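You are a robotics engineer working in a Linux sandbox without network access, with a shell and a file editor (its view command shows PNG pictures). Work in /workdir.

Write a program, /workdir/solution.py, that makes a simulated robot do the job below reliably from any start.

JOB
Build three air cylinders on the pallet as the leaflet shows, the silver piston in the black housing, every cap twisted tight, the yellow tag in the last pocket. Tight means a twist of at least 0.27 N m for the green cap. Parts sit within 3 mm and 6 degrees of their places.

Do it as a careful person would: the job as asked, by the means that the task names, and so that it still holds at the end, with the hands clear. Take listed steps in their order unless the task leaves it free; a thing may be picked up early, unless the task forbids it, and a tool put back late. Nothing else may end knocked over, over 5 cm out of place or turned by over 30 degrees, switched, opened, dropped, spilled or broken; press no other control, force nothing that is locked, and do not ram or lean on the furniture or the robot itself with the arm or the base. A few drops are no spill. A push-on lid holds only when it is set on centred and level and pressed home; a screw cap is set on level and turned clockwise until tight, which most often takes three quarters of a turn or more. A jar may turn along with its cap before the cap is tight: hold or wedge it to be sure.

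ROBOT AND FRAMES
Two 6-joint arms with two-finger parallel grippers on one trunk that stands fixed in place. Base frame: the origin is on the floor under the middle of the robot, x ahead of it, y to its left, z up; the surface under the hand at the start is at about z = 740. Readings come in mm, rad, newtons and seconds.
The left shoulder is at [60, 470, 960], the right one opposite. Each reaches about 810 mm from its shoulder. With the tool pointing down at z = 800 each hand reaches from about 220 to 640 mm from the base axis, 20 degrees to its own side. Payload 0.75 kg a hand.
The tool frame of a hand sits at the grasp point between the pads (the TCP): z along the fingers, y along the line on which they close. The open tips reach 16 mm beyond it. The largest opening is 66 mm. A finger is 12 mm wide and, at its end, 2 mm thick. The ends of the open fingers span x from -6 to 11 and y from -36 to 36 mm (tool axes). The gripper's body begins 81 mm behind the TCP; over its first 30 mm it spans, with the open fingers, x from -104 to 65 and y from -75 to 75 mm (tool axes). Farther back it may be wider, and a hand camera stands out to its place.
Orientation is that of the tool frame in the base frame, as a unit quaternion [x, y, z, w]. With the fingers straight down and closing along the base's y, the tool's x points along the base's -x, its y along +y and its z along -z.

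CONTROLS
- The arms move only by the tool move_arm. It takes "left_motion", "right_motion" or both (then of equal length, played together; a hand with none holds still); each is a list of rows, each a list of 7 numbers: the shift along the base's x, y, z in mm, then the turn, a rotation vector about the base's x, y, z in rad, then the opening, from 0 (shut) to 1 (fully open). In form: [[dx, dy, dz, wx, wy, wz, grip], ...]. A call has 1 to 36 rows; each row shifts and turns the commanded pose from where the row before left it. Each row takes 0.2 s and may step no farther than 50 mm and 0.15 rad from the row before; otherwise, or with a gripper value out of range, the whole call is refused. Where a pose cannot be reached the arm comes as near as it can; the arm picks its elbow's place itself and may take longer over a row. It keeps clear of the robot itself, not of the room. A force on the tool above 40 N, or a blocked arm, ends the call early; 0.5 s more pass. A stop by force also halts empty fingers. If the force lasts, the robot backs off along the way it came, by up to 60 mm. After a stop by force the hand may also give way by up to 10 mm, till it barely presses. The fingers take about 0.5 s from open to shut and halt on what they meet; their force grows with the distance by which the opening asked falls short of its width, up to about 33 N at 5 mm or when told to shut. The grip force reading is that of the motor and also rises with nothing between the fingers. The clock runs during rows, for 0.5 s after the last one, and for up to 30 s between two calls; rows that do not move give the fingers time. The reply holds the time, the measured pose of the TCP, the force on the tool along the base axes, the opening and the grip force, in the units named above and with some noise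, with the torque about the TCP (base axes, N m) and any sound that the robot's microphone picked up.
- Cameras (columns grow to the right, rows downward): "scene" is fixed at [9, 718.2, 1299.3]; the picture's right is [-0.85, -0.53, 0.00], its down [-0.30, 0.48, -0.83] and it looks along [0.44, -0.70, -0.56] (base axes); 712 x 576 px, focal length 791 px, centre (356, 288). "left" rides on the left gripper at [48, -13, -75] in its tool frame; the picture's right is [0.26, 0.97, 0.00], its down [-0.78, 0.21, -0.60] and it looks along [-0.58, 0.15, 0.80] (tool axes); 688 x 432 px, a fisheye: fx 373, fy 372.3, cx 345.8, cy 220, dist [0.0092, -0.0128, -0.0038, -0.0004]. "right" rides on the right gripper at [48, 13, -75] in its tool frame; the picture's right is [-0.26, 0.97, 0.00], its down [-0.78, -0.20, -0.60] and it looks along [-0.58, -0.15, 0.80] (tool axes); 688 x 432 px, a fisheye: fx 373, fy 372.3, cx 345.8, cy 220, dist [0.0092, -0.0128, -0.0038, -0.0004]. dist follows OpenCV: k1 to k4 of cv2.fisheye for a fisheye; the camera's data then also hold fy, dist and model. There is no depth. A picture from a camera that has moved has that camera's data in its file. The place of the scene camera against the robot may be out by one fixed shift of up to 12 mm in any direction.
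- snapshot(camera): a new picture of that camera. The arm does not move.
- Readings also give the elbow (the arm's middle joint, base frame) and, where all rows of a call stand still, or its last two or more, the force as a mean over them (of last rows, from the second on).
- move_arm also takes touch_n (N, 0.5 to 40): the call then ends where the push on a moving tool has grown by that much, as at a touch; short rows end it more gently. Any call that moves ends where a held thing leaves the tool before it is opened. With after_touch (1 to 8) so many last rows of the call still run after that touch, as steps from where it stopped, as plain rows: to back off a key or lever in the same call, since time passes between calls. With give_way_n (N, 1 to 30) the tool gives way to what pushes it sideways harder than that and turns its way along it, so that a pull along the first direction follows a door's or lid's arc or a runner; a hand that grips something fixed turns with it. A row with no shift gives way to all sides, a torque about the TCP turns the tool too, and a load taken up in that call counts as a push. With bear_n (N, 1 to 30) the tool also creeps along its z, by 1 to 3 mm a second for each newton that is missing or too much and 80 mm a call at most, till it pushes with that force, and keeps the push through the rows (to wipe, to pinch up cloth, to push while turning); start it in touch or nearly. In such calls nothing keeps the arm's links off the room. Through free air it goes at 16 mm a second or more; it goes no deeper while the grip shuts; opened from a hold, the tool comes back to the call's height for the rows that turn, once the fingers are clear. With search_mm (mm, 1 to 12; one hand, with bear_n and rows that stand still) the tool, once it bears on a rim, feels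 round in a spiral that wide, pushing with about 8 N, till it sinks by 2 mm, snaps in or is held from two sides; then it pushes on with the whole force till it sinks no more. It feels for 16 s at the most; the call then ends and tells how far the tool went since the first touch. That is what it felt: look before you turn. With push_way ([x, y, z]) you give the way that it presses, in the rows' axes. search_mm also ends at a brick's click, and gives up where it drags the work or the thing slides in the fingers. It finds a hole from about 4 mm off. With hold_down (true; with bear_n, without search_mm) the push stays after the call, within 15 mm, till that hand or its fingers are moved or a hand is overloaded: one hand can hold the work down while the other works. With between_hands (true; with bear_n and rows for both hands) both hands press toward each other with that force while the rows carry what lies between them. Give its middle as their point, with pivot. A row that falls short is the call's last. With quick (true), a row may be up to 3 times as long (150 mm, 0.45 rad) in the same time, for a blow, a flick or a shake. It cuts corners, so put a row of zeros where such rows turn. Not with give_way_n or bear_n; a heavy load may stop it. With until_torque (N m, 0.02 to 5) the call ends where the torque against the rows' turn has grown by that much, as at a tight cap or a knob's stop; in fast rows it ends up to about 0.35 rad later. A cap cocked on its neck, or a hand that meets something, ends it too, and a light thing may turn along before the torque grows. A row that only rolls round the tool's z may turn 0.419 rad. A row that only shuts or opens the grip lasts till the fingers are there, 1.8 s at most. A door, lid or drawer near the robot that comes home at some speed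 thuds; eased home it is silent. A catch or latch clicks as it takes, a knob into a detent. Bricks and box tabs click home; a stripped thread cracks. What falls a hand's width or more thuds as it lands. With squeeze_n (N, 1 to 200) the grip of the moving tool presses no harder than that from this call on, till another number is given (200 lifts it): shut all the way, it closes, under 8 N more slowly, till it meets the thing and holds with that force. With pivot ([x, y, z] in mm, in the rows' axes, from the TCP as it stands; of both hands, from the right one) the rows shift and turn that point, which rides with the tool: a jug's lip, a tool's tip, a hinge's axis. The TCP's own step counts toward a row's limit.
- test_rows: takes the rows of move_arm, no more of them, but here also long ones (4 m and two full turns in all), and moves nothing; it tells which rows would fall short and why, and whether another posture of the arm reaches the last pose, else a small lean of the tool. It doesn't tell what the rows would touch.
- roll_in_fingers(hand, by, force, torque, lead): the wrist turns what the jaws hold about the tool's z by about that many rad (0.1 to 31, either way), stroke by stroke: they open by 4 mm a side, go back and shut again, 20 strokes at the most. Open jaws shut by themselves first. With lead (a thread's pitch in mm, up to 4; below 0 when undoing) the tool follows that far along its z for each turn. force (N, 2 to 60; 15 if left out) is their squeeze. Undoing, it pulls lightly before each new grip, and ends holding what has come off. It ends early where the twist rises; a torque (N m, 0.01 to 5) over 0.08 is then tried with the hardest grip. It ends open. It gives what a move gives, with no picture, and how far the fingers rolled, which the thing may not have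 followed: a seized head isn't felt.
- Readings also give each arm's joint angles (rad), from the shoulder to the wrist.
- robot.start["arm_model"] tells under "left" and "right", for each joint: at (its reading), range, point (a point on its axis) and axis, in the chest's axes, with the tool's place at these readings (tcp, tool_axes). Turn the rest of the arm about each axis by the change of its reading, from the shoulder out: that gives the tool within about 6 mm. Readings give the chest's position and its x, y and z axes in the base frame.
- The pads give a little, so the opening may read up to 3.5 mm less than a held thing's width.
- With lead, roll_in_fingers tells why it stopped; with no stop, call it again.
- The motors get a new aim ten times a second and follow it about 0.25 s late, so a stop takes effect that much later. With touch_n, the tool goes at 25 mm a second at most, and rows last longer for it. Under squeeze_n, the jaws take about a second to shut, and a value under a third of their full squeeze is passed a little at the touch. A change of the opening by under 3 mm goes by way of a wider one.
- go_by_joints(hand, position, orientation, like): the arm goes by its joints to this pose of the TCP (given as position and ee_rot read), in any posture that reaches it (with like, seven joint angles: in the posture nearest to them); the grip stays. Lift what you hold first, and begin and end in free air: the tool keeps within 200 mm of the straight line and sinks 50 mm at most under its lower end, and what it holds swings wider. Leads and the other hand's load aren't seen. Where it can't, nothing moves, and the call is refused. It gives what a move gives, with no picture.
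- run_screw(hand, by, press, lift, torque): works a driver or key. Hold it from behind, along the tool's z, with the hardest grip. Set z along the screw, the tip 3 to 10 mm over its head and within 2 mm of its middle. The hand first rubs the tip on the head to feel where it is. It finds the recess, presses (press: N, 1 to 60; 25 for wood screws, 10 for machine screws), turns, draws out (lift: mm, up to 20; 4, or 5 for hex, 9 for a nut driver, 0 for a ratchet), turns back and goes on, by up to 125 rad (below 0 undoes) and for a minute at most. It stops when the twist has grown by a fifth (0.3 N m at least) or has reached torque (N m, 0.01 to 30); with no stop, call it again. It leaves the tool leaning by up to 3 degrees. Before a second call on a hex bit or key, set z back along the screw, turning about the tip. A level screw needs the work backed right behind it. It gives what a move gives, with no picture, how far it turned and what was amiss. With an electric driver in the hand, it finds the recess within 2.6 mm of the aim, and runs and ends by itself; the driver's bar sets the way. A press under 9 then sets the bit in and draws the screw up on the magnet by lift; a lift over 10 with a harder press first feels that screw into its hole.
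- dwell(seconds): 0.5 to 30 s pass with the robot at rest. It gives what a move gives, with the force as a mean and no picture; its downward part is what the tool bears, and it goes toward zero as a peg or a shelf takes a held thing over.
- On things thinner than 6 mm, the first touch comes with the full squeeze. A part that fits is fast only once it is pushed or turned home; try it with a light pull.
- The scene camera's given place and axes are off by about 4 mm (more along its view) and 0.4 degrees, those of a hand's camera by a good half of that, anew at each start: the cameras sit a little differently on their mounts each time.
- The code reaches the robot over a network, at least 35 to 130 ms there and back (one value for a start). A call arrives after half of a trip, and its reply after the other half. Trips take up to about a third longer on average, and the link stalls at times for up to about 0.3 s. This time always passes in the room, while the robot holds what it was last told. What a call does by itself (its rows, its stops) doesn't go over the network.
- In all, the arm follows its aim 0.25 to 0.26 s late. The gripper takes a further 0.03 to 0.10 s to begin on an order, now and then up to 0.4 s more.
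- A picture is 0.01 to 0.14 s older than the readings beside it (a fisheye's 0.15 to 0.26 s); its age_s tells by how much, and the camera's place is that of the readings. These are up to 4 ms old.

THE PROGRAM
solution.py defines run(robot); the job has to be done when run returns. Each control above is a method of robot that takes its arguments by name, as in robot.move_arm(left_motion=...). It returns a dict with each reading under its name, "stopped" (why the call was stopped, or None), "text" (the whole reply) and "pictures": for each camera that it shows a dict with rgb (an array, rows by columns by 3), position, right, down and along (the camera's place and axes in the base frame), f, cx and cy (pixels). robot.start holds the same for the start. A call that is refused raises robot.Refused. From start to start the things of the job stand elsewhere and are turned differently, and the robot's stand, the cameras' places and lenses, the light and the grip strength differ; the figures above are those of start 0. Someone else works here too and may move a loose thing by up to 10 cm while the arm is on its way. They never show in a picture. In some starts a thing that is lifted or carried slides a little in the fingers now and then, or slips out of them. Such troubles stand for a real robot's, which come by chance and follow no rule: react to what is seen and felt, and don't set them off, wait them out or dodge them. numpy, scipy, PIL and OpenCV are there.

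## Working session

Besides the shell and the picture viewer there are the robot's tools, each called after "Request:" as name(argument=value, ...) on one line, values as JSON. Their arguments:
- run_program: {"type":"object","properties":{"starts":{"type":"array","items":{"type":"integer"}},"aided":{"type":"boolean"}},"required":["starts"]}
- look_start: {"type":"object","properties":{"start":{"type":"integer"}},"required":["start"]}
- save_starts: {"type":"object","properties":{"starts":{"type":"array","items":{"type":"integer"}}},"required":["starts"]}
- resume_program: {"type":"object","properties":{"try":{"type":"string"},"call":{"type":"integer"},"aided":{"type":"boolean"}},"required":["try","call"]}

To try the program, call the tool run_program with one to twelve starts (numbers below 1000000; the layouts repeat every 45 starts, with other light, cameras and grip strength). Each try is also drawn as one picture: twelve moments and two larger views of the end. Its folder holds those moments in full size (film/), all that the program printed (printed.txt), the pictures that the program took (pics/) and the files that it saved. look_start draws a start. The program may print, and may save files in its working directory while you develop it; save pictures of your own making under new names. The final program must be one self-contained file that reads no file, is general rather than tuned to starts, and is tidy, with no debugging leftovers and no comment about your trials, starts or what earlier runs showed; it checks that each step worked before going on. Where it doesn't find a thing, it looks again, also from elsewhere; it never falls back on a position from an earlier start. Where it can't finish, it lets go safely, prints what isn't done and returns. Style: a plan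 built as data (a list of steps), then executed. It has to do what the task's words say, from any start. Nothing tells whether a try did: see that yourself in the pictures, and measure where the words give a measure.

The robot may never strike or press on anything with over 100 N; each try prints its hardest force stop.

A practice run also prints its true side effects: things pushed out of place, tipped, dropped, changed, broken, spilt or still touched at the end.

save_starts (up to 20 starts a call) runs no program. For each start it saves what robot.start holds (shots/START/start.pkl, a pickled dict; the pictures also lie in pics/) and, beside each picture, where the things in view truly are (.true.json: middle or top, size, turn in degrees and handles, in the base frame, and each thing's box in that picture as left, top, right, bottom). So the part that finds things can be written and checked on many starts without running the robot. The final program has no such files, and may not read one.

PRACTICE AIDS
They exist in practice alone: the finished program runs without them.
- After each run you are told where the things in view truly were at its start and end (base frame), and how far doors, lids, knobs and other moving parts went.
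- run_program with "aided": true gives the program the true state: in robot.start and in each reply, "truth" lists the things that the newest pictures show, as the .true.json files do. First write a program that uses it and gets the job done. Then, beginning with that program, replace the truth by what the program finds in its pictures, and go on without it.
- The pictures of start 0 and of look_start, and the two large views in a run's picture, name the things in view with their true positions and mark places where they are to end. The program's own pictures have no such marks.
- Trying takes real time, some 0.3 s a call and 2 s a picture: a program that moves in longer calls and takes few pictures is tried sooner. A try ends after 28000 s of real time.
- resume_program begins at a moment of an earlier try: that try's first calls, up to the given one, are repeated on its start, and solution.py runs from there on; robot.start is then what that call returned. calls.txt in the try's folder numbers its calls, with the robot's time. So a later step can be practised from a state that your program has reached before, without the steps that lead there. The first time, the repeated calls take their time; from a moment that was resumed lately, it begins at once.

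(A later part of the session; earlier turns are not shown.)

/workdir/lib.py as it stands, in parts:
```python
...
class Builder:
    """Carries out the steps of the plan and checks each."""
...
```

View /workdir/v/a.png

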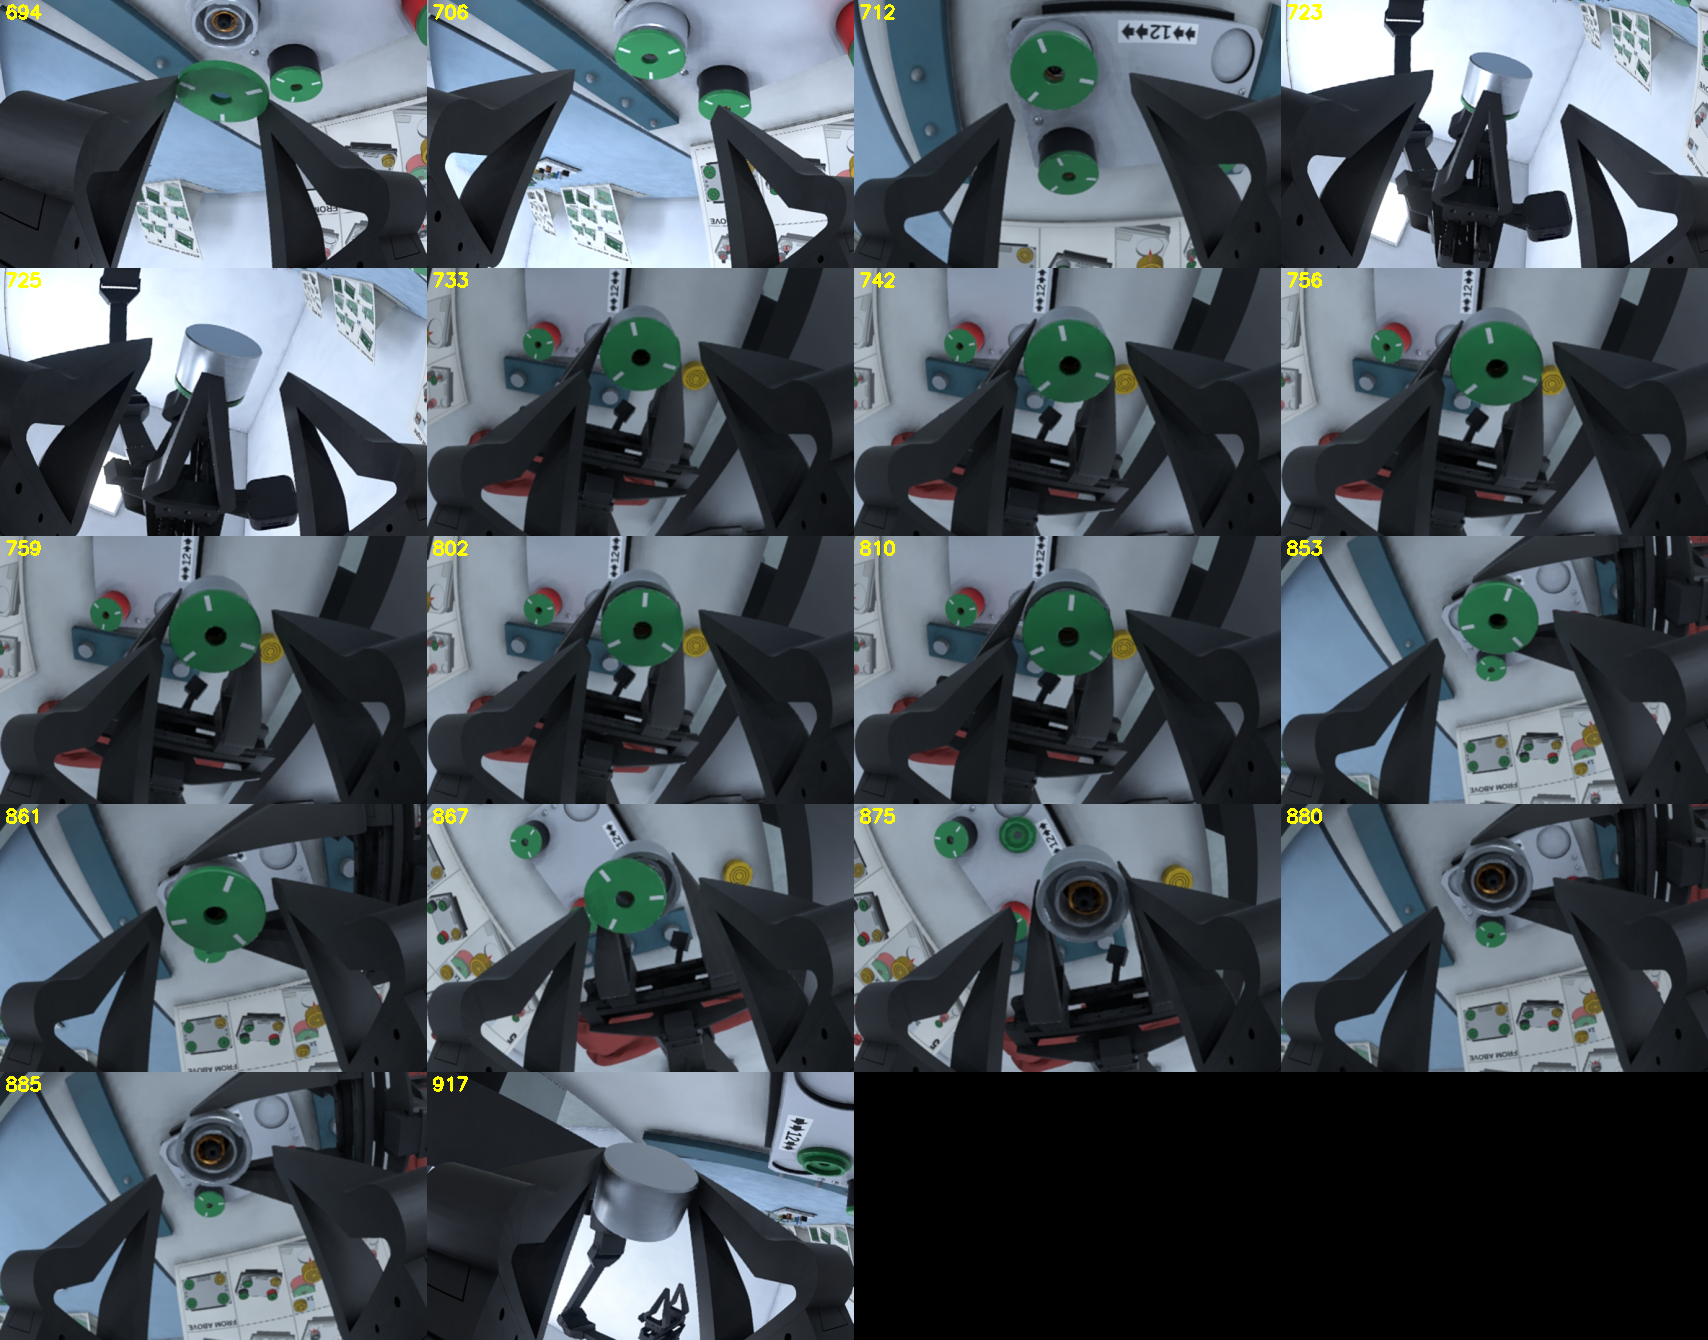

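```bash
cd /workdir; cat exp47.py; echo ------; cat exp52.py; echo ------; cat dev.py; echo -----; cat t49.py; cat build.sh
```

```text
_init = Builder.__init__
def _short(self, robot):
    _init(self, robot); self.left = self.left[:6]
Builder.__init__ = _short
------


def _work(self):
    bench = self.bench
    persist(bench.survey, 3)
    bench.survey = lambda attempt: None
    reply = bench.arms[0].robot.dwell(seconds=0.5)
    for arm in bench.arms:
        arm.take_reading(reply); arm.command = arm.aim(arm.backward(arm.read))
    bench.parked.clear()
    for step in PLAN[:5]:
        bench.note_fitted(step.kind, step.pocket)
    self.left = [PLAN[5]]
    bench.look_again([BLACK_PISTON], next(p for p in bench.loose if p.kind is BLACK_PISTON and p.lying))
    _old(self)
_old = Builder.work
Builder.work = _work
TRIES = 4
------
"""development harness: records calls, can fast-forward through a recorded try"""
import pickle, glob, os, sys, time, numpy as np, cv2
np.set_printoptions(precision=2,suppress=True,linewidth=200)
_log=None
def log(*a):
    global _log
    if _log is None: _log=open('log.txt','w')
    print(*a,file=_log,flush=True)
def pack(r):
    r=dict(r); r.pop('text',None) if not r.get('stopped') else None
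    if r.get('pictures'): r['pictures']={k:{**p,'rgb':cv2.imencode('.png',np.asarray(p['rgb']))[1]} for k,p in r['pictures'].items()}
    return r
def unpack(r):
    r=dict(r); r.setdefault('text','')
    if r.get('pictures'): r['pictures']={k:{**p,'rgb':cv2.imdecode(p['rgb'],1)} for k,p in r['pictures'].items()}
    return r
def records(run):
    out=[]; f=open(f'/workdir/runs/{run}/rec.pkl','rb')
    while True:
        try: out.append(pickle.load(f))
        except Exception: return out
class End(BaseException): pass
class Rec:
    class Refused(Exception): pass
    def __init__(s,robot,replay=None,save=True):
        s.spent={}; s.robot=robot; s.n=0; s.f=open('rec.pkl','wb') if save else None; s.old=[]
        if robot is not None: s.Refused=robot.Refused
        if replay: s.old=records(replay[0])[:replay[1]+1]; s.start=unpack(s.old[0][2])
        else: s.start=robot.start
        s.last=s.start; s.truth=s.start.get('truth'); s.put('start',{},s.start)
    def put(s,n,k,r):
        if s.f: pickle.dump((n,k,pack(r)),s.f); s.f.flush()
    def __getattr__(s,name):
        def call(**k):
            s.n+=1
            if s.n<len(s.old):
                if s.old[s.n][0]!=name: log('REPLAY MISMATCH',s.n,name,s.old[s.n][0]); raise End()
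                r=unpack(s.old[s.n][2]); k=s.old[s.n][1]
            elif s.robot is None: raise End()
            else:
                t0=time.time(); r=getattr(s.robot,name)(**k); s.spent[name]=s.spent.get(name,0)+time.time()-t0
            s.put(name,k,r); s.truth=r.get('truth',s.truth)
            if 'time' in r: s.last=r
            return r
        return call
def ticket(tag):
    """a different small number for each try that runs with this tag"""
    os.makedirs('/workdir/tickets',exist_ok=True)
    for i in range(1000):
        try: os.close(os.open(f'/workdir/tickets/{tag}_{i}',os.O_CREAT|os.O_EXCL)); return i
        except FileExistsError: pass
STEPS,LAG=24,0.075
R=None; T0=time.time()
def start(robot):
    global R,T0
    T0=time.time(); rp=None
    if os.path.exists('/workdir/replay.txt'): a=open('/workdir/replay.txt').read().split(); rp=(a[0],int(a[1]))
    R=Rec(robot,rp); return R
def n(): return R.n
def clock(): return 'call %d sim %.0f real %.0f'%(R.n,R.last['time'],time.time()-T0)
def sound():
    t=R.last.get('text',''); return [l for l in t.split('\n') if 'sound' in l.lower() or 'heard' in l.lower()] or ''
def near(p,r=25):
    return ' | '.join('%s %s y%s t%s'%(t['name'],[int(x) for x in t['centre']],t.get('yaw'),t.get('tilt')) for t in (R.truth or []) if np.linalg.norm(np.subtract(t['centre'],p))<r and 'holder' not in t['name'])
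PEEK=True
def peek(arm):
    if PEEK: R.snapshot(camera=arm.name)
def keep(tag,view,**k):
    """saves a view with its context for offline work"""
    import copy
    v=copy.copy(view); d={a:getattr(v,a) for a in('camera','focal','centre','dist')}; d['rgb']=cv2.imencode('.png',v.rgb)[1]; d['free']=np.packbits(v.free)
    d['tool']=v.camera@np.linalg.inv(v.arm.mount); d['arm']=v.arm.name
    with open('kept.pkl','ab') as f: pickle.dump((tag,R.n,d,k,R.truth),f)

VAR=None
def variant(name):
    global VAR
    if VAR is None:
        import json; tag,table=json.load(open('/workdir/variants.json')); VAR=table[ticket(tag)%len(table)]; log('VARIANT',VAR)
    return VAR.get(name,0)
def theta(p):
    T=[t for t in (R.truth or []) if np.linalg.norm(np.subtract(t['centre'],p))<45]; h=[t for t in T if 'housing' in t['name']]; c=[t for t in T if 'green' in t['name']]
    if not(h and c): return 'unseen'
    h,c=h[0],c[0]; return 'THETA %.0f dz %.0f tilt %s %s housing yaw %s'%((h['yaw']+60-c['yaw']+30)%120-30,c['centre'][2]-h['centre'][2],h['tilt'],c['tilt'],h['yaw'])
DONE=set(); RNG=np.random.default_rng()
def offset(kind,pocket):
    """a deliberate error at the first try of each piston and spring"""
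    if not(kind.drop and variant('offset')) or (kind.name,pocket) in DONE: return 0
    DONE.add((kind.name,pocket)); size=RNG.choice(variant('offset')); a=RNG.uniform(0,2*np.pi); log('OFFSET',kind.name,pocket,size,'%.0f'%np.degrees(a))
    return size*np.array([np.cos(a),np.sin(a),0])
def prepare(builder): pass
-----
from lib import *
import pickle,glob,sys
def kept(run,tag):
    if not glob.glob(run+'/kept.pkl'): return
    f=open(run+'/kept.pkl','rb')
    while True:
        try: t,n,d,k,truth=pickle.load(f)
        except Exception: return
        if t!=tag: continue
        yield n,d,k,truth
def view_of(d):
    c=d['camera']; v=View(dict(rgb=cv2.imdecode(d['rgb'],1),right=c[:3,0],down=c[:3,1],along=c[:3,2],position=c[:3,3],f=d['focal'][0],fy=d['focal'][1],cx=d['centre'][0],cy=d['centre'][1],dist=d['dist']))
    v.free=np.unpackbits(d['free'])[:v.free.size].reshape(v.free.shape).astype(bool); return v
if __name__=='__main__':
  K={k.name:k for k in PISTONS}
  for run in sorted(sum((glob.glob(f'runs/{r}_*') for r in sys.argv[1:]),[])):
    for n,d,k,truth in kept(run,'sight'):
        if k['kind'] not in K: continue
        kind=K[k['kind']]; v=view_of(d); mid=kind.middle(k['frame'])
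        T=[t for t in truth or [] if t['name']==kind.name and norm(np.subtract(t['centre'],mid))<25]
        fr=kind.postures(mid,k['level'],kind.tilts)
        like=[f for f in fr if f[:3,2]@k['frame'][:3,2]>0.7]; rest=[f for f in fr if f[:3,2]@k['frame'][:3,2]<=0.7]
        a,fa=best_frame([v],kind,like,13); b,fb=best_frame([v],kind,rest,13)
        if b>a-0.02: print(run[5:],n,kind.name,'believed %.0f: %.2f other %.0f: %.2f'%(tilt_of(k['frame'])/DEG,a,tilt_of(fb)/DEG,b),'true',[t['tilt'] for t in T])
#!/bin/bash
# usage: build.sh [extra.py] -> development solution.py = src + extra ; build.sh final -> clean solution.py
cd /workdir
(echo "import sys; sys.path.insert(0,'/workdir'); import dev"; cat src/*.py) > lib.py
if [ "$1" = final ]; then cat src/*.py | grep -v '#DBG' > solution.py; else cat lib.py $1 > solution.py; fi
```

```bash
cd /workdir; for d in runs/*; do if [ -f $d/log.txt ] && grep -q "sight silver piston.* \(10[0-9]\|11[0-9]\) " $d/log.txt; then echo $d $(ls $d | tr '\n' ' ') $(grep -c "sight silver piston" $d/log.txt); fi; done; cat src/f_room.py; sed -n 1,30p src/d_pallet.py
```

```text
runs/043_start25 calls.txt film.png kept.pkl log.txt printed.txt solution.py 3
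runs/043_start43 calls.txt film.png kept.pkl log.txt printed.txt solution.py 3
runs/045_start1 calls.txt film.png log.txt printed.txt solution.py 3
runs/045_start12 calls.txt film.png log.txt printed.txt solution.py 2
runs/045_start4 calls.txt film.png kept.pkl log.txt printed.txt solution.py 5
runs/045_start5 calls.txt film.png kept.pkl log.txt printed.txt solution.py 2
runs/045_start9 calls.txt film.png log.txt printed.txt solution.py 3


# ---------------------------------------------------------------------------- room to move

def box_corners(x, y, z):
    return np.array(list(itertools.product(x, y, z)), float)


def along_edges(corners, step):
    """Points along the edges of the convex body with these corners."""
    edges = {tuple(sorted(pair)) for face in ConvexHull(corners).simplices for pair in itertools.combinations(face, 2)}
    return np.concatenate([np.linspace(corners[a], corners[b], int(2 + norm(corners[a] - corners[b]) / step))
                           for a, b in edges])


@functools.lru_cache(None)
def hand_points(side, opening):
    """Points on the fingers, their seats, the rail, the motor, both cameras and the wrist, in the tool's frame."""
    seat = box_corners((-20, 20), (0, 28), (-78, -58))
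    fingers = [along_edges(body, step) for part, step in ((FINGER_BODY, 4), (FINGER_ROOT, 10), (seat, 16))
               for body in on_both_fingers(part, opening)]
    rail = np.r_[box_corners((-18, 18), (-75, 75), (-101, -78)), box_corners((-33, 33), (-30, 30), (-101, -78))]
    bodies = [rail, box_corners((-60, 15), (-16, 16), (-137, -100)), box_corners((-110, -58), (-25, 25), (-142, -100)),
              box_corners((30, 65), (-24 * side, -2 * side), (-96, -73)),
              box_corners((-35, 35), (-35, 35), (-230, -140))]
    return np.unique(np.concatenate(fingers + [along_edges(body, 16) for body in bodies]).round(1), axis=0)


@dataclass
class Block:
    """Something that stands in the way: an upright box with rounded corners, or a cylinder."""
    centre: np.ndarray
    top: float
    radius: float = 0.0
    half: tuple = (0.0, 0.0)
    yaw: float = 0.0

    @property
    def row(self):
        return [*self.centre[:2], *self.half, self.yaw, self.radius, self.top]

    def aside(self, points):
        """How far each point lies beside it."""
        return beside(points, *self.row[:-1])


def beside(points, x, y, half_x, half_y, yaw, radius):
    local = (points[..., 0] - x + 1j * (points[..., 1] - y)) * np.exp(-1j * yaw)
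    along, across = abs(local.real) - half_x, abs(local.imag) - half_y
    return np.hypot(np.maximum(along, 0), np.maximum(across, 0)) + np.minimum(np.maximum(along, across), 0) - radius


def distances(points, blocks):
    """The distance of each point from each of the blocks, which are given as rows."""
    aside, above = beside(points[:, None], *blocks.T[:-1]), points[:, 2:] - blocks[:, -1]
    return np.hypot(np.maximum(aside, 0), np.maximum(above, 0)) + np.minimum(np.maximum(aside, above), 0)


# ---------------------------------------------------------------------------- the pallet

TABLE, PALLET_TOP, POCKET_DEPTH = 740.0, 775.0, 4.0
POCKET_RADIUS, POCKET_X, POCKET_Y = 20.68, 59.42, 35.03
LABEL_Y, LABEL_HALF = -47.95, (25.1, 6.6)

# The leaflet's pockets, as seen from the pallet's label.
POCKETS = {"back left": (-POCKET_X, POCKET_Y), "back right": (POCKET_X, POCKET_Y),
           "front right": (POCKET_X, -POCKET_Y), "front left": (-POCKET_X, -POCKET_Y)}


def pallet_outline(pockets, label=True):
    x, y = LABEL_HALF
    edges = [circle(POCKET_RADIUS, 0, LIGHT, POCKETS[name], 40) for name in pockets]
    for side in (1, -1) if label else ():
        edges.append(line([-x, LABEL_Y + side * y, 0.7], [x, LABEL_Y + side * y, 0.7], [0, -side, 0], LIGHT, 14))
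        edges.append(line([side * x, LABEL_Y - y, 0.7], [side * x, LABEL_Y + y, 0.7], [-side, 0, 0], LIGHT, 5))
    return np.concatenate(edges)


class Calibration:
    """A Kalman filter that learns both arms' errors and the pallet's pose from views of the pallet.

    An arm has lasting errors in its joints and seat, and passing ones that change with its posture.
    """

    LASTING = np.r_[np.array([1.0, 0.6, 0.6, 2.5, 1.0, 4.0]) * DEG, 2.0, 2.0, 3.0, [0.3 * DEG] * 3]
    PASSING = np.array([0.05, 0.06, 0.09, 0.15, 0.15, 0.15]) * DEG
```

```bash
cd /workdir; cat > exp55.py <<'E'

_init = Builder.__init__
def _short(self, robot):
    _init(self, robot); self.left = self.left[:3] + self.left[4:5]
Builder.__init__ = _short
Builder.withdraw = Builder.recover
TRIES = 4
E
./build.sh exp55.py; ls replay.txt; grep -A22 "===== fit the silver piston" runs/045_start4/log.txt | cut -c1-200
```

```text
===== fit the silver piston (back right pocket) call 125 sim 219 real 664
125 plan silver piston 15.8 right [ 90.  50. -60. -40.] [294.  93. 740.]
 sight silver piston 0.41 [475.64 -45.48 743.  ] [2.18 8.77 0.  ] 118 silver piston [473, -59, 746] y173.0 t102
  refine 20 34 [ 0.52 -0.16 -0.    0.05 -0.03 -0.17] [476.19 -45.64 743.01]
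128 plan silver piston 27.3 right [74.82 10.   90.   10.  ] [294.  93. 740.]
 sight silver piston 0.43 [473.75 -57.02 745.74] [ -2.44 -11.38   2.73] 102 silver piston [473, -59, 746] y173.0 t102
  refine 64 106 [ 0.57  0.43  0.01 -1.4   0.19 -4.11] [473.57 -56.61 746.01]
130 plan silver piston 14.7 right [ 85.84  50.   -60.   -40.  ] [294.  93. 740.]
 sight silver piston 0.38 [472.76 -47.06 743.  ] [-0.81  9.55 -3.01] 118 silver piston [473, -59, 746] y173.0 t102
  refine 18 34 [ 0.18  1.33  0.03 -0.05 -0.03 -0.37] [473.01 -45.74 743.02]
  refine 13 34 [-0.18  0.78  0.04  0.23 -0.04 -0.54] [472.92 -44.93 743.1 ]
137  pick error [ 0.19  0.38 -0.61] opening 23.7
138  shut 14.1 [ 8.28 -0.03  6.24]
loose 
  silver piston [472.47 -56.94 745.74] tilt 102 0.33
164 SETBACK no silver piston could be taken where one had been seen
===== fit the silver piston (back right pocket) call 164 sim 288 real 785
164 plan silver piston 13.3 right [-90. -40. 120.  40.] [294.  93. 740.]
 sight silver piston 0.50 [471.66 -56.94 745.74] [-0.81  0.    0.  ] 102 silver piston [472, -59, 746] y175.0 t102
  refine 72 106 [ 0.48  0.56  0.   -0.29  0.05 -1.62] [471.84 -56.38 745.79]
  refine 67 99 [ 0.78  0.26 -0.   -0.07  0.02 -0.54] [472.52 -56.12 745.81]
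174  pick error [ 0.41  0.2  -0.17] opening 24.9
175  shut 6.3 [14.    0.22 20.71]
  held silver piston 60 86 [ 1.57  0.03 -1.36  0.02 -0.88 -0.11] [15.57  0.25 19.35]
181  set down [0.43 2.67 1.15] tilt 20 [ -7.1 -11.9   7.6]
186 plan silver piston 0.1 left [-15.   0. -15.   0.] None
 sight silver piston 0.42 [295.9   94.13 750.5 ] [0.   4.88 0.  ] 0 silver piston [297, 92, 750] y45.0 t0
  refine 55 82 [-0.05 -0.39  0.01  0.02 -0.   -0.  ] [295.85  93.74 750.51]
  refine 42 82 [ 0.17  0.04  0.01  0.   -0.01 -0.  ] [296.01  93.78 750.52]
194  pick error [ 0.79 -0.17  0.92] opening 20.7
195  shut 6.6 [ 4.69  0.02 31.3 ]
  pocket None 119 159 [ 1.16 -1.49 -0.43] [405.44 163.23 280.53]
  held silver piston 19 28 [ 0.    0.01 -0.02  0.19 -0.02 -0.  ] [ 4.7   0.04 31.28]
  lined [-0.77  0.11  0.  ]
  sunk [-2.51  2.08 -5.33] [-7.3  6.6  1.8] lean 0
211  check silver piston 118 173 [-1.2   0.72 -0.15 -0.47  1.08  0.  ] 1.00 black housing [451, 109, 783] y98.0 t0 | silver piston [450, 110, 784] y45.0 t0
RESULT True black housing [451, 109, 783] y98.0 t0 | silver piston [450, 110, 784] y45.0 t0
===== fit the black piston (front right pocket) call 211 sim 388 real 895
211 plan black piston 15.1 right [ 90.  50. -60. -40.] [285.  93. 740.]ls: cannot access 'replay.txt': No such file or directory
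```

Request:
run_program(starts=[49,94,139,50,95,64,109,88,133,178,223,1033], aided=true)

```text
start 49: the program ran to its end; ended at 337 s after 195 calls; force stops 0; side effects: none; picture: runs/055_start49/film.png
truly, at the start (base frame, mm): assembly pallet middle [407.0, 161.0, 757.0], turned -80.0 degrees; red housing middle [215.0, 119.0, 752.0], turned -78.0 degrees; black piston middle [210.0, 5.0, 764.0], turned -90.0 degrees; bronze spring middle [380.0, -39.0, 748.0], turned -32.0 degrees; black housing middle [288.0, 102.0, 752.0], turned 83.0 degrees; silver piston middle [473.0, -59.0, 746.0], turned 173.0 degrees; bronze spring middle [270.0, 225.0, 748.0], turned -178.0 degrees; silver housing middle [221.0, 225.0, 752.0], turned -97.0 degrees; black piston middle [296.0, -53.0, 747.0], turned -14.0 degrees; bronze spring middle [516.0, -25.0, 748.0], turned 105.0 degrees; yellow data tag middle [230.0, 352.0, 749.0], turned -104.0 degrees; green cap middle [308.0, 314.0, 765.0], turned -77.0 degrees; green cap middle [378.0, 330.0, 765.0], turned -77.0 degrees; green cap middle [448.0, 346.0, 765.0], turned -77.0 degrees; piston holder middle [340.0, 5.0, 750.0], turned -90.0 degrees; cap holder middle [378.0, 330.0, 752.0], turned -77.0 degrees
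truly, at the end (base frame, mm): assembly pallet middle [409.0, 159.0, 757.0], turned -79.0 degrees; red housing middle [431.0, 224.0, 783.0], turned -78.0 degrees; black piston middle [210.0, 5.0, 764.0], turned -90.0 degrees; bronze spring middle [380.0, -39.0, 748.0], turned -32.0 degrees; black housing middle [455.0, 108.0, 783.0], turned 128.0 degrees; silver piston middle [455.0, 108.0, 784.0], turned 17.0 degrees; bronze spring middle [220.0, 276.0, 748.0], turned -178.0 degrees; silver housing middle [386.0, 93.0, 783.0], turned -97.0 degrees; black piston middle [296.0, -53.0, 747.0], turned -14.0 degrees; bronze spring middle [516.0, -25.0, 748.0], turned 105.0 degrees; yellow data tag middle [230.0, 352.0, 749.0], turned -104.0 degrees; green cap middle [308.0, 314.0, 765.0], turned -77.0 degrees; green cap middle [378.0, 330.0, 765.0], turned -77.0 degrees; green cap middle [448.0, 346.0, 765.0], turned -77.0 degrees; piston holder middle [340.0, 5.0, 750.0], turned -90.0 degrees; leaflet middle [671.0, 173.0, 873.0], turned -93.0 degrees

start 94: the program ran to its end; ended at 269 s after 153 calls; force stops 0; side effects: none; picture: runs/055_start94/film.png
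truly, at the start (base frame, mm): assembly pallet middle [407.0, 161.0, 757.0], turned -80.0 degrees; red housing middle [215.0, 119.0, 752.0], turned -78.0 degrees; black piston middle [210.0, 5.0, 764.0], turned -90.0 degrees; bronze spring middle [380.0, -39.0, 748.0], turned -32.0 degrees; black housing middle [288.0, 103.0, 752.0], turned 83.0 degrees; silver piston middle [473.0, -59.0, 746.0], turned 173.0 degrees; bronze spring middle [270.0, 225.0, 748.0], turned -178.0 degrees; silver housing middle [221.0, 225.0, 752.0], turned -97.0 degrees; black piston middle [296.0, -53.0, 747.0], turned -14.0 degrees; bronze spring middle [516.0, -25.0, 748.0], turned 105.0 degrees; yellow data tag middle [230.0, 352.0, 749.0], turned -104.0 degrees; green cap middle [308.0, 314.0, 765.0], turned -77.0 degrees; green cap middle [378.0, 330.0, 765.0], turned -77.0 degrees; green cap middle [448.0, 346.0, 765.0], turned -77.0 degrees; piston holder middle [340.0, 5.0, 750.0], turned -90.0 degrees; red t-shirt middle [433.0, 518.0, 764.0]
truly, at the end (base frame, mm): assembly pallet middle [407.0, 161.0, 757.0], turned -80.0 degrees; red housing middle [430.0, 226.0, 783.0], turned -79.0 degrees; black piston middle [210.0, 5.0, 764.0], turned -90.0 degrees; bronze spring middle [380.0, -39.0, 748.0], turned -32.0 degrees; black housing middle [452.0, 109.0, 783.0], turned 98.0 degrees; silver piston middle [452.0, 109.0, 784.0], turned 47.0 degrees; bronze spring middle [270.0, 225.0, 748.0], turned -178.0 degrees; silver housing middle [384.0, 96.0, 783.0], turned -97.0 degrees; black piston middle [296.0, -53.0, 747.0], turned -14.0 degrees; bronze spring middle [516.0, -25.0, 748.0], turned 105.0 degrees; yellow data tag middle [230.0, 352.0, 749.0], turned -104.0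 degrees; green cap middle [308.0, 314.0, 765.0], turned -77.0 degrees; green cap middle [378.0, 330.0, 765.0], turned -77.0 degrees; green cap middle [448.0, 346.0, 765.0], turned -77.0 degrees; piston holder middle [340.0, 5.0, 750.0], turned -90.0 degrees; leaflet middle [671.0, 173.0, 873.0], turned -93.0 degrees

start 139: the program ran to its end; ended at 290 s after 168 calls; force stops 0; side effects: none; picture: runs/055_start139/film.png
truly, at the start (base frame, mm): assembly pallet middle [407.0, 161.0, 757.0], turned -80.0 degrees; red housing middle [215.0, 119.0, 752.0], turned -78.0 degrees; black piston middle [210.0, 5.0, 764.0], turned -90.0 degrees; bronze spring middle [380.0, -39.0, 748.0], turned -32.0 degrees; black housing middle [288.0, 102.0, 752.0], turned 83.0 degrees; silver piston middle [473.0, -59.0, 746.0], turned 173.0 degrees; bronze spring middle [270.0, 225.0, 748.0], turned -178.0 degrees; silver housing middle [221.0, 225.0, 752.0], turned -97.0 degrees; black piston middle [296.0, -53.0, 747.0], turned -14.0 degrees; bronze spring middle [516.0, -25.0, 748.0], turned 105.0 degrees; yellow data tag middle [230.0, 352.0, 749.0], turned -104.0 degrees; green cap middle [308.0, 314.0, 765.0], turned -77.0 degrees; green cap middle [378.0, 330.0, 765.0], turned -77.0 degrees; green cap middle [448.0, 346.0, 765.0], turned -77.0 degrees; piston holder middle [340.0, 5.0, 750.0], turned -90.0 degrees; cap holder middle [378.0, 330.0, 752.0], turned -77.0 degrees
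truly, at the end (base frame, mm): assembly pallet middle [407.0, 161.0, 757.0], turned -80.0 degrees; red housing middle [431.0, 226.0, 783.0], turned -79.0 degrees; black piston middle [210.0, 5.0, 764.0], turned -90.0 degrees; bronze spring middle [380.0, -39.0, 748.0], turned -32.0 degrees; black housing middle [453.0, 108.0, 783.0], turned 127.0 degrees; silver piston middle [452.0, 108.0, 784.0], turned -153.0 degrees; bronze spring middle [270.0, 225.0, 748.0], turned -178.0 degrees; silver housing middle [384.0, 96.0, 783.0], turned -97.0 degrees; black piston middle [296.0, -53.0, 747.0], turned -14.0 degrees; bronze spring middle [516.0, -25.0, 748.0], turned 105.0 degrees; yellow data tag middle [230.0, 352.0, 749.0], turned -104.0 degrees; green cap middle [308.0, 314.0, 765.0], turned -77.0 degrees; green cap middle [378.0, 330.0, 765.0], turned -77.0 degrees; green cap middle [448.0, 346.0, 765.0], turned -77.0 degrees; piston holder middle [340.0, 5.0, 750.0], turned -90.0 degrees; leaflet middle [671.0, 173.0, 873.0], turned -93.0 degrees

start 50: the program ran to its end; ended at 309 s after 177 calls; force stops 0; side effects: none; picture: runs/055_start50/film.png
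truly, at the start (base frame, mm): assembly pallet middle [451.0, 12.0, 757.0], turned -97.0 degrees; red housing middle [280.0, 43.0, 752.0], turned 14.0 degrees; black piston middle [476.0, -108.0, 750.0], turned -14.0 degrees; bronze spring middle [393.0, -85.0, 747.0], turned -179.0 degrees; black housing middle [296.0, -64.0, 752.0], turned 134.0 degrees; silver piston middle [413.0, -216.0, 746.0], turned 174.0 degrees; bronze spring middle [321.0, -202.0, 748.0], turned 80.0 degrees; silver housing middle [333.0, 104.0, 752.0], turned -88.0 degrees; black piston middle [377.0, -191.0, 750.0], turned -89.0 degrees; bronze spring middle [551.0, -111.0, 748.0], turned 169.0 degrees; yellow data tag middle [580.0, 81.0, 749.0], turned 76.0 degrees; green cap middle [345.0, 205.0, 765.0], turned -88.0 degrees; green cap middle [417.0, 207.0, 765.0], turned -88.0 degrees; green cap middle [489.0, 209.0, 765.0], turned -88.0 degrees; piston holder middle [390.0, -145.0, 750.0], turned -90.0 degrees; cap holder middle [417.0, 207.0, 752.0], turned -88.0 degrees
truly, at the end (base frame, mm): assembly pallet middle [451.0, 11.0, 757.0], turned -96.0 degrees; red housing middle [492.0, 67.0, 783.0], turned -16.0 degrees; black piston middle [476.0, -108.0, 750.0], turned -14.0 degrees; bronze spring middle [393.0, -85.0, 747.0], turned -179.0 degrees; black housing middle [480.0, -51.0, 783.0], turned -175.0 degrees; silver piston middle [480.0, -51.0, 784.0], turned 111.0 degrees; bronze spring middle [321.0, -202.0, 748.0], turned 80.0 degrees; silver housing middle [411.0, -45.0, 783.0], turned 16.0 degrees; black piston middle [377.0, -191.0, 750.0], turned -89.0 degrees; bronze spring middle [551.0, -111.0, 748.0], turned 169.0 degrees; yellow data tag middle [580.0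, 81.0, 749.0], turned 76.0 degrees; green cap middle [345.0, 205.0, 765.0], turned -88.0 degrees; green cap middle [417.0, 207.0, 765.0], turned -88.0 degrees; green cap middle [489.0, 209.0, 765.0], turned -88.0 degrees; piston holder middle [390.0, -145.0, 750.0], turned -90.0 degrees; leaflet middle [739.0, 14.0, 873.0], turned -96.0 degrees
fit the black housing (back right pocket): the black housing is no longer under the hand
fit the black housing (back right pocket): no black housing could be taken where one had been seen

start 95: the program ran to its end; ended at 259 s after 147 calls; force stops 0; side effects: none; picture: runs/055_start95/film.png
truly, at the start (base frame, mm): assembly pallet middle [451.0, 12.0, 757.0], turned -97.0 degrees; red housing middle [280.0, 43.0, 752.0], turned 14.0 degrees; black piston middle [476.0, -108.0, 750.0], turned -14.0 degrees; bronze spring middle [393.0, -85.0, 747.0], turned -179.0 degrees; black housing middle [296.0, -64.0, 752.0], turned 134.0 degrees; silver piston middle [412.0, -216.0, 746.0], turned 174.0 degrees; bronze spring middle [321.0, -202.0, 748.0], turned 80.0 degrees; silver housing middle [333.0, 104.0, 752.0], turned -88.0 degrees; black piston middle [377.0, -191.0, 750.0], turned -89.0 degrees; bronze spring middle [551.0, -111.0, 748.0], turned 169.0 degrees; yellow data tag middle [580.0, 81.0, 749.0], turned 76.0 degrees; green cap middle [345.0, 204.0, 765.0], turned -88.0 degrees; green cap middle [417.0, 207.0, 765.0], turned -88.0 degrees; green cap middle [489.0, 209.0, 765.0], turned -88.0 degrees; piston holder middle [390.0, -145.0, 750.0], turned -90.0 degrees; cap holder middle [417.0, 207.0, 752.0], turned -88.0 degrees
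truly, at the end (base frame, mm): assembly pallet middle [451.0, 12.0, 757.0], turned -97.0 degrees; red housing middle [493.0, 66.0, 783.0], turned -13.0 degrees; black piston middle [476.0, -108.0, 750.0], turned -14.0 degrees; bronze spring middle [393.0, -85.0, 747.0], turned -179.0 degrees; black housing middle [478.0, -52.0, 783.0], turned 165.0 degrees; silver piston middle [477.0, -52.0, 784.0], turned 103.0 degrees; bronze spring middle [321.0, -202.0, 748.0], turned 80.0 degrees; silver housing middle [409.0, -42.0, 783.0], turned 17.0 degrees; black piston middle [377.0, -191.0, 750.0], turned -89.0 degrees; bronze spring middle [551.0, -111.0, 748.0], turned 169.0 degrees; yellow data tag middle [580.0, 81.0, 749.0], turned 76.0 degrees; green cap middle [345.0, 204.0, 765.0], turned -88.0 degrees; green cap middle [417.0, 207.0, 765.0], turned -88.0 degrees; green cap middle [489.0, 209.0, 765.0], turned -88.0 degrees; piston holder middle [390.0, -145.0, 750.0], turned -90.0 degrees; leaflet middle [739.0, 13.0, 873.0], turned -96.0 degrees

start 64: the program ran to its end; ended at 354 s after 200 calls; force stops 0; side effects: none; picture: runs/055_start64/film.png
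truly, at the start (base frame, mm): assembly pallet middle [440.0, 104.0, 757.0], turned -87.0 degrees; red housing middle [547.0, 242.0, 752.0], turned 147.0 degrees; black piston middle [324.0, -98.0, 750.0], turned -175.0 degrees; bronze spring middle [278.0, -21.0, 762.0], turned -103.0 degrees; black housing middle [258.0, 118.0, 752.0], turned -179.0 degrees; silver piston middle [370.0, 27.0, 746.0], turned 21.0 degrees; bronze spring middle [571.0, -13.0, 748.0], turned 97.0 degrees; silver housing middle [323.0, 160.0, 752.0], turned -116.0 degrees; black piston middle [571.0, -100.0, 750.0], turned 67.0 degrees; bronze spring middle [340.0, 104.0, 748.0], turned -74.0 degrees; yellow data tag middle [516.0, 310.0, 749.0], turned -89.0 degrees; green cap middle [294.0, 289.0, 765.0], turned -99.0 degrees; green cap middle [365.0, 277.0, 765.0], turned -99.0 degrees; green cap middle [436.0, 265.0, 765.0], turned -99.0 degrees; piston holder middle [384.0, -38.0, 750.0], turned -89.0 degrees; cap holder middle [365.0, 277.0, 752.0], turned -99.0 degrees
truly, at the end (base frame, mm): assembly pallet middle [440.0, 104.0, 757.0], turned -87.0 degrees; red housing middle [471.0, 164.0, 783.0], turned 147.0 degrees; black piston middle [324.0, -98.0, 750.0], turned -175.0 degrees; bronze spring middle [278.0, -21.0, 762.0], turned -103.0 degrees; black housing middle [479.0, 46.0, 783.0], turned 16.0 degrees; silver piston middle [479.0, 46.0, 784.0], turned -117.0 degrees; bronze spring middle [571.0, -13.0, 748.0], turned 97.0 degrees; silver housing middle [408.0, 42.0, 783.0], turned -83.0 degrees; black piston middle [571.0, -100.0, 750.0], turned 67.0 degrees; bronze spring middle [340.0, 104.0, 748.0], turned -74.0 degrees; yellow data tag middle [516.0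, 310.0, 749.0], turned -89.0 degrees; green cap middle [294.0, 289.0, 765.0], turned -99.0 degrees; green cap middle [365.0, 277.0, 765.0], turned -99.0 degrees; green cap middle [436.0, 265.0, 765.0], turned -99.0 degrees; piston holder middle [384.0, -38.0, 750.0], turned -89.0 degrees; leaflet middle [722.0, 132.0, 873.0], turned -86.0 degrees
fit the silver housing (front right pocket): the silver housing is no longer under the hand
fit the silver housing (front right pocket): no silver housing could be taken where one had been seen

start 109: the program ran to its end; ended at 346 s after 202 calls; force stops 0; side effects: none; picture: runs/055_start109/film.png
truly, at the start (base frame, mm): assembly pallet middle [440.0, 104.0, 757.0], turned -87.0 degrees; red housing middle [547.0, 242.0, 752.0], turned 147.0 degrees; black piston middle [324.0, -98.0, 750.0], turned -175.0 degrees; bronze spring middle [278.0, -21.0, 762.0], turned -104.0 degrees; black housing middle [258.0, 118.0, 752.0], turned -179.0 degrees; silver piston middle [370.0, 27.0, 746.0], turned 21.0 degrees; bronze spring middle [571.0, -13.0, 748.0], turned 97.0 degrees; silver housing middle [323.0, 160.0, 752.0], turned -116.0 degrees; black piston middle [571.0, -100.0, 750.0], turned 67.0 degrees; bronze spring middle [340.0, 104.0, 748.0], turned -74.0 degrees; yellow data tag middle [517.0, 310.0, 749.0], turned -89.0 degrees; green cap middle [294.0, 289.0, 765.0], turned -99.0 degrees; green cap middle [365.0, 277.0, 765.0], turned -99.0 degrees; green cap middle [436.0, 265.0, 765.0], turned -99.0 degrees; piston holder middle [384.0, -38.0, 750.0], turned -89.0 degrees; cap holder middle [365.0, 277.0, 752.0], turned -99.0 degrees
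truly, at the end (base frame, mm): assembly pallet middle [440.0, 103.0, 757.0], turned -87.0 degrees; red housing middle [472.0, 164.0, 783.0], turned 148.0 degrees; black piston middle [324.0, -98.0, 750.0], turned -175.0 degrees; bronze spring middle [278.0, -21.0, 762.0], turned -104.0 degrees; black housing middle [478.0, 47.0, 783.0], turned -4.0 degrees; silver piston middle [478.0, 46.0, 784.0], turned -121.0 degrees; bronze spring middle [571.0, -13.0, 748.0], turned 97.0 degrees; silver housing middle [409.0, 41.0, 783.0], turned -101.0 degrees; black piston middle [571.0, -100.0, 750.0], turned 67.0 degrees; piston holder middle [384.0, -38.0, 750.0], turned -89.0 degrees; leaflet middle [722.0, 131.0, 873.0], turned -86.0 degrees; cap holder middle [365.0, 277.0, 752.0], turned -99.0 degrees; white breadboard middle [560.0, -573.0, 746.0], turned -90.0 degrees; red t-shirt middle [483.0, 468.0, 764.0]
fit the black housing (back right pocket): the black housing is no longer under the hand
fit the black housing (back right pocket): no black housing could be taken where one had been seen

start 88: the program ran to its end; ended at 324 s after 174 calls; force stops 0; side effects: none; picture: runs/055_start88/film.png
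truly, at the start (base frame, mm): assembly pallet middle [427.0, 10.0, 757.0], turned -88.0 degrees; red housing middle [321.0, -11.0, 752.0], turned -93.0 degrees; black piston middle [404.0, -205.0, 750.0], turned 105.0 degrees; bronze spring middle [561.0, 10.0, 748.0], turned 153.0 degrees; black housing middle [237.0, 9.0, 752.0], turned -120.0 degrees; silver piston middle [463.0, -86.0, 746.0], turned 134.0 degrees; bronze spring middle [425.0, -176.0, 747.0], turned -2.0 degrees; silver housing middle [261.0, 133.0, 752.0], turned -115.0 degrees; black piston middle [520.0, -73.0, 750.0], turned -146.0 degrees; bronze spring middle [556.0, -189.0, 748.0], turned 7.0 degrees; yellow data tag middle [278.0, 198.0, 749.0], turned -89.0 degrees; green cap middle [398.0, 144.0, 765.0], turned -88.0 degrees; green cap middle [470.0, 146.0, 765.0], turned -88.0 degrees; green cap middle [542.0, 149.0, 765.0], turned -88.0 degrees; piston holder middle [362.0, -130.0, 750.0], turned -90.0 degrees; cap holder middle [470.0, 146.0, 752.0], turned -88.0 degrees
truly, at the end (base frame, mm): assembly pallet middle [425.0, 7.0, 757.0], turned -91.0 degrees; red housing middle [461.0, 65.0, 783.0], turned 113.0 degrees; black piston middle [404.0, -205.0, 750.0], turned 105.0 degrees; bronze spring middle [561.0, 10.0, 748.0], turned 153.0 degrees; black housing middle [459.0, -54.0, 783.0], turned 45.0 degrees; silver piston middle [458.0, -54.0, 784.0], turned 179.0 degrees; bronze spring middle [425.0, -176.0, 747.0], turned -2.0 degrees; silver housing middle [390.0, -52.0, 783.0], turned -12.0 degrees; black piston middle [520.0, -73.0, 750.0], turned -146.0 degrees; bronze spring middle [556.0, -189.0, 748.0], turned 7.0 degrees; yellow data tag middle [278.0,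 198.0, 749.0], turned -89.0 degrees; green cap middle [398.0, 144.0, 765.0], turned -88.0 degrees; green cap middle [470.0, 146.0, 765.0], turned -88.0 degrees; green cap middle [542.0, 149.0, 765.0], turned -88.0 degrees; piston holder middle [362.0, -130.0, 750.0], turned -90.0 degrees; cap holder middle [470.0, 146.0, 752.0], turned -88.0 degrees

start 133: the program ran to its end; ended at 310 s after 167 calls; force stops 0; side effects: none; picture: runs/055_start133/film.png
truly, at the start (base frame, mm): assembly pallet middle [427.0, 10.0, 757.0], turned -88.0 degrees; red housing middle [321.0, -11.0, 752.0], turned -93.0 degrees; black piston middle [404.0, -205.0, 750.0], turned 105.0 degrees; bronze spring middle [561.0, 10.0, 748.0], turned 153.0 degrees; black housing middle [237.0, 9.0, 752.0], turned -120.0 degrees; silver piston middle [463.0, -86.0, 746.0], turned 134.0 degrees; bronze spring middle [425.0, -176.0, 747.0], turned -2.0 degrees; silver housing middle [261.0, 133.0, 752.0], turned -115.0 degrees; black piston middle [520.0, -73.0, 750.0], turned -146.0 degrees; bronze spring middle [556.0, -189.0, 748.0], turned 7.0 degrees; yellow data tag middle [278.0, 198.0, 749.0], turned -89.0 degrees; green cap middle [398.0, 144.0, 765.0], turned -88.0 degrees; green cap middle [470.0, 146.0, 765.0], turned -88.0 degrees; green cap middle [542.0, 149.0, 765.0], turned -88.0 degrees; piston holder middle [362.0, -130.0, 750.0], turned -90.0 degrees; cap holder middle [470.0, 146.0, 752.0], turned -88.0 degrees
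truly, at the end (base frame, mm): assembly pallet middle [427.0, 10.0, 757.0], turned -88.0 degrees; red housing middle [461.0, 71.0, 783.0], turned 117.0 degrees; black piston middle [404.0, -205.0, 750.0], turned 105.0 degrees; bronze spring middle [561.0, 10.0, 748.0], turned 153.0 degrees; black housing middle [464.0, -48.0, 783.0], turned 46.0 degrees; silver piston middle [464.0, -48.0, 784.0], turned 172.0 degrees; bronze spring middle [425.0, -176.0, 747.0], turned -2.0 degrees; silver housing middle [393.0, -50.0, 783.0], turned -10.0 degrees; black piston middle [520.0, -73.0, 750.0], turned -146.0 degrees; bronze spring middle [556.0, -189.0, 748.0], turned 7.0 degrees; yellow data tag middle [278.0, 198.0, 749.0], turned -89.0 degrees; green cap middle [398.0, 144.0, 765.0], turned -88.0 degrees; green cap middle [470.0, 146.0, 765.0], turned -88.0 degrees; green cap middle [542.0, 149.0, 765.0], turned -88.0 degrees; piston holder middle [362.0, -130.0, 750.0], turned -90.0 degrees; cap holder middle [470.0, 146.0, 752.0], turned -88.0 degrees

start 178: the program ran to its end; ended at 324 s after 166 calls; force stops 0; side effects: none; picture: runs/055_start178/film.png
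truly, at the start (base frame, mm): assembly pallet middle [427.0, 10.0, 757.0], turned -88.0 degrees; red housing middle [321.0, -11.0, 752.0], turned -93.0 degrees; black piston middle [404.0, -205.0, 750.0], turned 105.0 degrees; bronze spring middle [561.0, 10.0, 748.0], turned 153.0 degrees; black housing middle [237.0, 9.0, 752.0], turned -120.0 degrees; silver piston middle [463.0, -86.0, 746.0], turned 134.0 degrees; bronze spring middle [425.0, -176.0, 747.0], turned -2.0 degrees; silver housing middle [261.0, 133.0, 752.0], turned -115.0 degrees; black piston middle [520.0, -73.0, 750.0], turned -146.0 degrees; bronze spring middle [556.0, -189.0, 748.0], turned 7.0 degrees; yellow data tag middle [278.0, 198.0, 749.0], turned -89.0 degrees; green cap middle [398.0, 144.0, 765.0], turned -88.0 degrees; green cap middle [470.0, 146.0, 765.0], turned -88.0 degrees; green cap middle [542.0, 149.0, 765.0], turned -88.0 degrees; cap holder middle [470.0, 146.0, 752.0], turned -88.0 degrees; piston holder middle [362.0, -130.0, 750.0], turned -90.0 degrees
truly, at the end (base frame, mm): assembly pallet middle [427.0, 10.0, 757.0], turned -88.0 degrees; red housing middle [461.0, 70.0, 783.0], turned 117.0 degrees; black piston middle [404.0, -205.0, 750.0], turned 105.0 degrees; bronze spring middle [561.0, 10.0, 748.0], turned 153.0 degrees; black housing middle [465.0, -49.0, 783.0], turned 46.0 degrees; silver piston middle [464.0, -49.0, 784.0], turned -171.0 degrees; bronze spring middle [425.0, -176.0, 747.0], turned -2.0 degrees; silver housing middle [394.0, -51.0, 783.0], turned -10.0 degrees; black piston middle [520.0, -73.0, 750.0], turned -146.0 degrees; bronze spring middle [556.0, -189.0, 748.0], turned 7.0 degrees; yellow data tag middle [278.0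, 198.0, 749.0], turned -89.0 degrees; green cap middle [398.0, 144.0, 765.0], turned -88.0 degrees; green cap middle [470.0, 146.0, 765.0], turned -88.0 degrees; green cap middle [542.0, 149.0, 765.0], turned -88.0 degrees; piston holder middle [362.0, -130.0, 750.0], turned -90.0 degrees; cap holder middle [470.0, 146.0, 752.0], turned -88.0 degrees
fit the silver piston (back right pocket): the silver piston is no longer under the hand

start 223: the program ran to its end; ended at 429 s after 244 calls; force stops 0; side effects: none; picture: runs/055_start223/film.png
truly, at the start (base frame, mm): assembly pallet middle [427.0, 10.0, 757.0], turned -88.0 degrees; red housing middle [321.0, -11.0, 752.0], turned -93.0 degrees; black piston middle [404.0, -205.0, 750.0], turned 105.0 degrees; bronze spring middle [561.0, 10.0, 748.0], turned 153.0 degrees; black housing middle [237.0, 9.0, 752.0], turned -120.0 degrees; silver piston middle [463.0, -86.0, 746.0], turned 134.0 degrees; bronze spring middle [425.0, -176.0, 747.0], turned -2.0 degrees; silver housing middle [261.0, 133.0, 752.0], turned -115.0 degrees; black piston middle [520.0, -73.0, 750.0], turned -146.0 degrees; bronze spring middle [556.0, -189.0, 748.0], turned 7.0 degrees; yellow data tag middle [278.0, 198.0, 749.0], turned -89.0 degrees; green cap middle [398.0, 145.0, 765.0], turned -88.0 degrees; green cap middle [470.0, 147.0, 765.0], turned -88.0 degrees; green cap middle [542.0, 149.0, 765.0], turned -88.0 degrees; piston holder middle [362.0, -130.0, 750.0], turned -90.0 degrees; cap holder middle [470.0, 147.0, 752.0], turned -88.0 degrees
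truly, at the end (base frame, mm): assembly pallet middle [429.0, 14.0, 757.0], turned -86.0 degrees; red housing middle [459.0, 75.0, 783.0], turned -1.0 degrees; black piston middle [404.0, -205.0, 750.0], turned 105.0 degrees; bronze spring middle [561.0, 10.0, 748.0], turned 153.0 degrees; black housing middle [468.0, -44.0, 783.0], turned 49.0 degrees; silver piston middle [468.0, -44.0, 784.0], turned 56.0 degrees; bronze spring middle [425.0, -176.0, 747.0], turned -2.0 degrees; silver housing middle [399.0, -48.0, 783.0], turned -8.0 degrees; black piston middle [520.0, -73.0, 750.0], turned -146.0 degrees; bronze spring middle [556.0, -189.0, 748.0], turned 7.0 degrees; yellow data tag middle [278.0, 198.0, 749.0], turned -89.0 degrees; green cap middle [398.0, 145.0, 765.0], turned -88.0 degrees; green cap middle [470.0, 147.0, 765.0], turned -88.0 degrees; green cap middle [542.0, 149.0, 765.0], turned -88.0 degrees; piston holder middle [362.0, -130.0, 750.0], turned -90.0 degrees; cap holder middle [470.0, 147.0, 752.0], turned -88.0 degrees
fit the silver piston (back right pocket): no silver piston could be taken where one had been seen
fit the silver piston (back right pocket): no silver piston could be taken where one had been seen

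start 1033: the program ran to its end; ended at 329 s after 178 calls; force stops 0; side effects: none; picture: runs/055_start1033/film.png
truly, at the start (base frame, mm): assembly pallet middle [427.0, 10.0, 757.0], turned -88.0 degrees; red housing middle [321.0, -11.0, 752.0], turned -93.0 degrees; black piston middle [404.0, -205.0, 750.0], turned 105.0 degrees; bronze spring middle [561.0, 10.0, 748.0], turned 153.0 degrees; black housing middle [237.0, 9.0, 752.0], turned -120.0 degrees; silver piston middle [463.0, -86.0, 746.0], turned 134.0 degrees; bronze spring middle [425.0, -176.0, 747.0], turned -2.0 degrees; silver housing middle [261.0, 133.0, 752.0], turned -115.0 degrees; black piston middle [520.0, -73.0, 750.0], turned -146.0 degrees; bronze spring middle [556.0, -189.0, 748.0], turned 7.0 degrees; yellow data tag middle [278.0, 198.0, 749.0], turned -89.0 degrees; green cap middle [398.0, 144.0, 765.0], turned -88.0 degrees; green cap middle [470.0, 146.0, 765.0], turned -88.0 degrees; green cap middle [542.0, 149.0, 765.0], turned -88.0 degrees; piston holder middle [362.0, -130.0, 750.0], turned -90.0 degrees; cap holder middle [470.0, 146.0, 752.0], turned -88.0 degrees
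truly, at the end (base frame, mm): assembly pallet middle [427.0, 10.0, 757.0], turned -88.0 degrees; red housing middle [461.0, 71.0, 783.0], turned 114.0 degrees; black piston middle [404.0, -205.0, 750.0], turned 105.0 degrees; bronze spring middle [561.0, 10.0, 748.0], turned 153.0 degrees; black housing middle [463.0, -48.0, 783.0], turned 47.0 degrees; silver piston middle [463.0, -48.0, 784.0], turned -152.0 degrees; bronze spring middle [425.0, -176.0, 747.0], turned -2.0 degrees; silver housing middle [395.0, -50.0, 783.0], turned -12.0 degrees; black piston middle [520.0, -73.0, 750.0], turned -146.0 degrees; bronze spring middle [556.0, -189.0, 748.0], turned 7.0 degrees; yellow data tag middle [278.0, 198.0, 749.0], turned -89.0 degrees; green cap middle [398.0, 144.0, 765.0], turned -88.0 degrees; green cap middle [470.0, 146.0, 765.0], turned -88.0 degrees; green cap middle [542.0, 149.0, 765.0], turned -88.0 degrees; piston holder middle [362.0, -130.0, 750.0], turned -90.0 degrees; cap holder middle [470.0, 146.0, 752.0], turned -88.0 degrees
```

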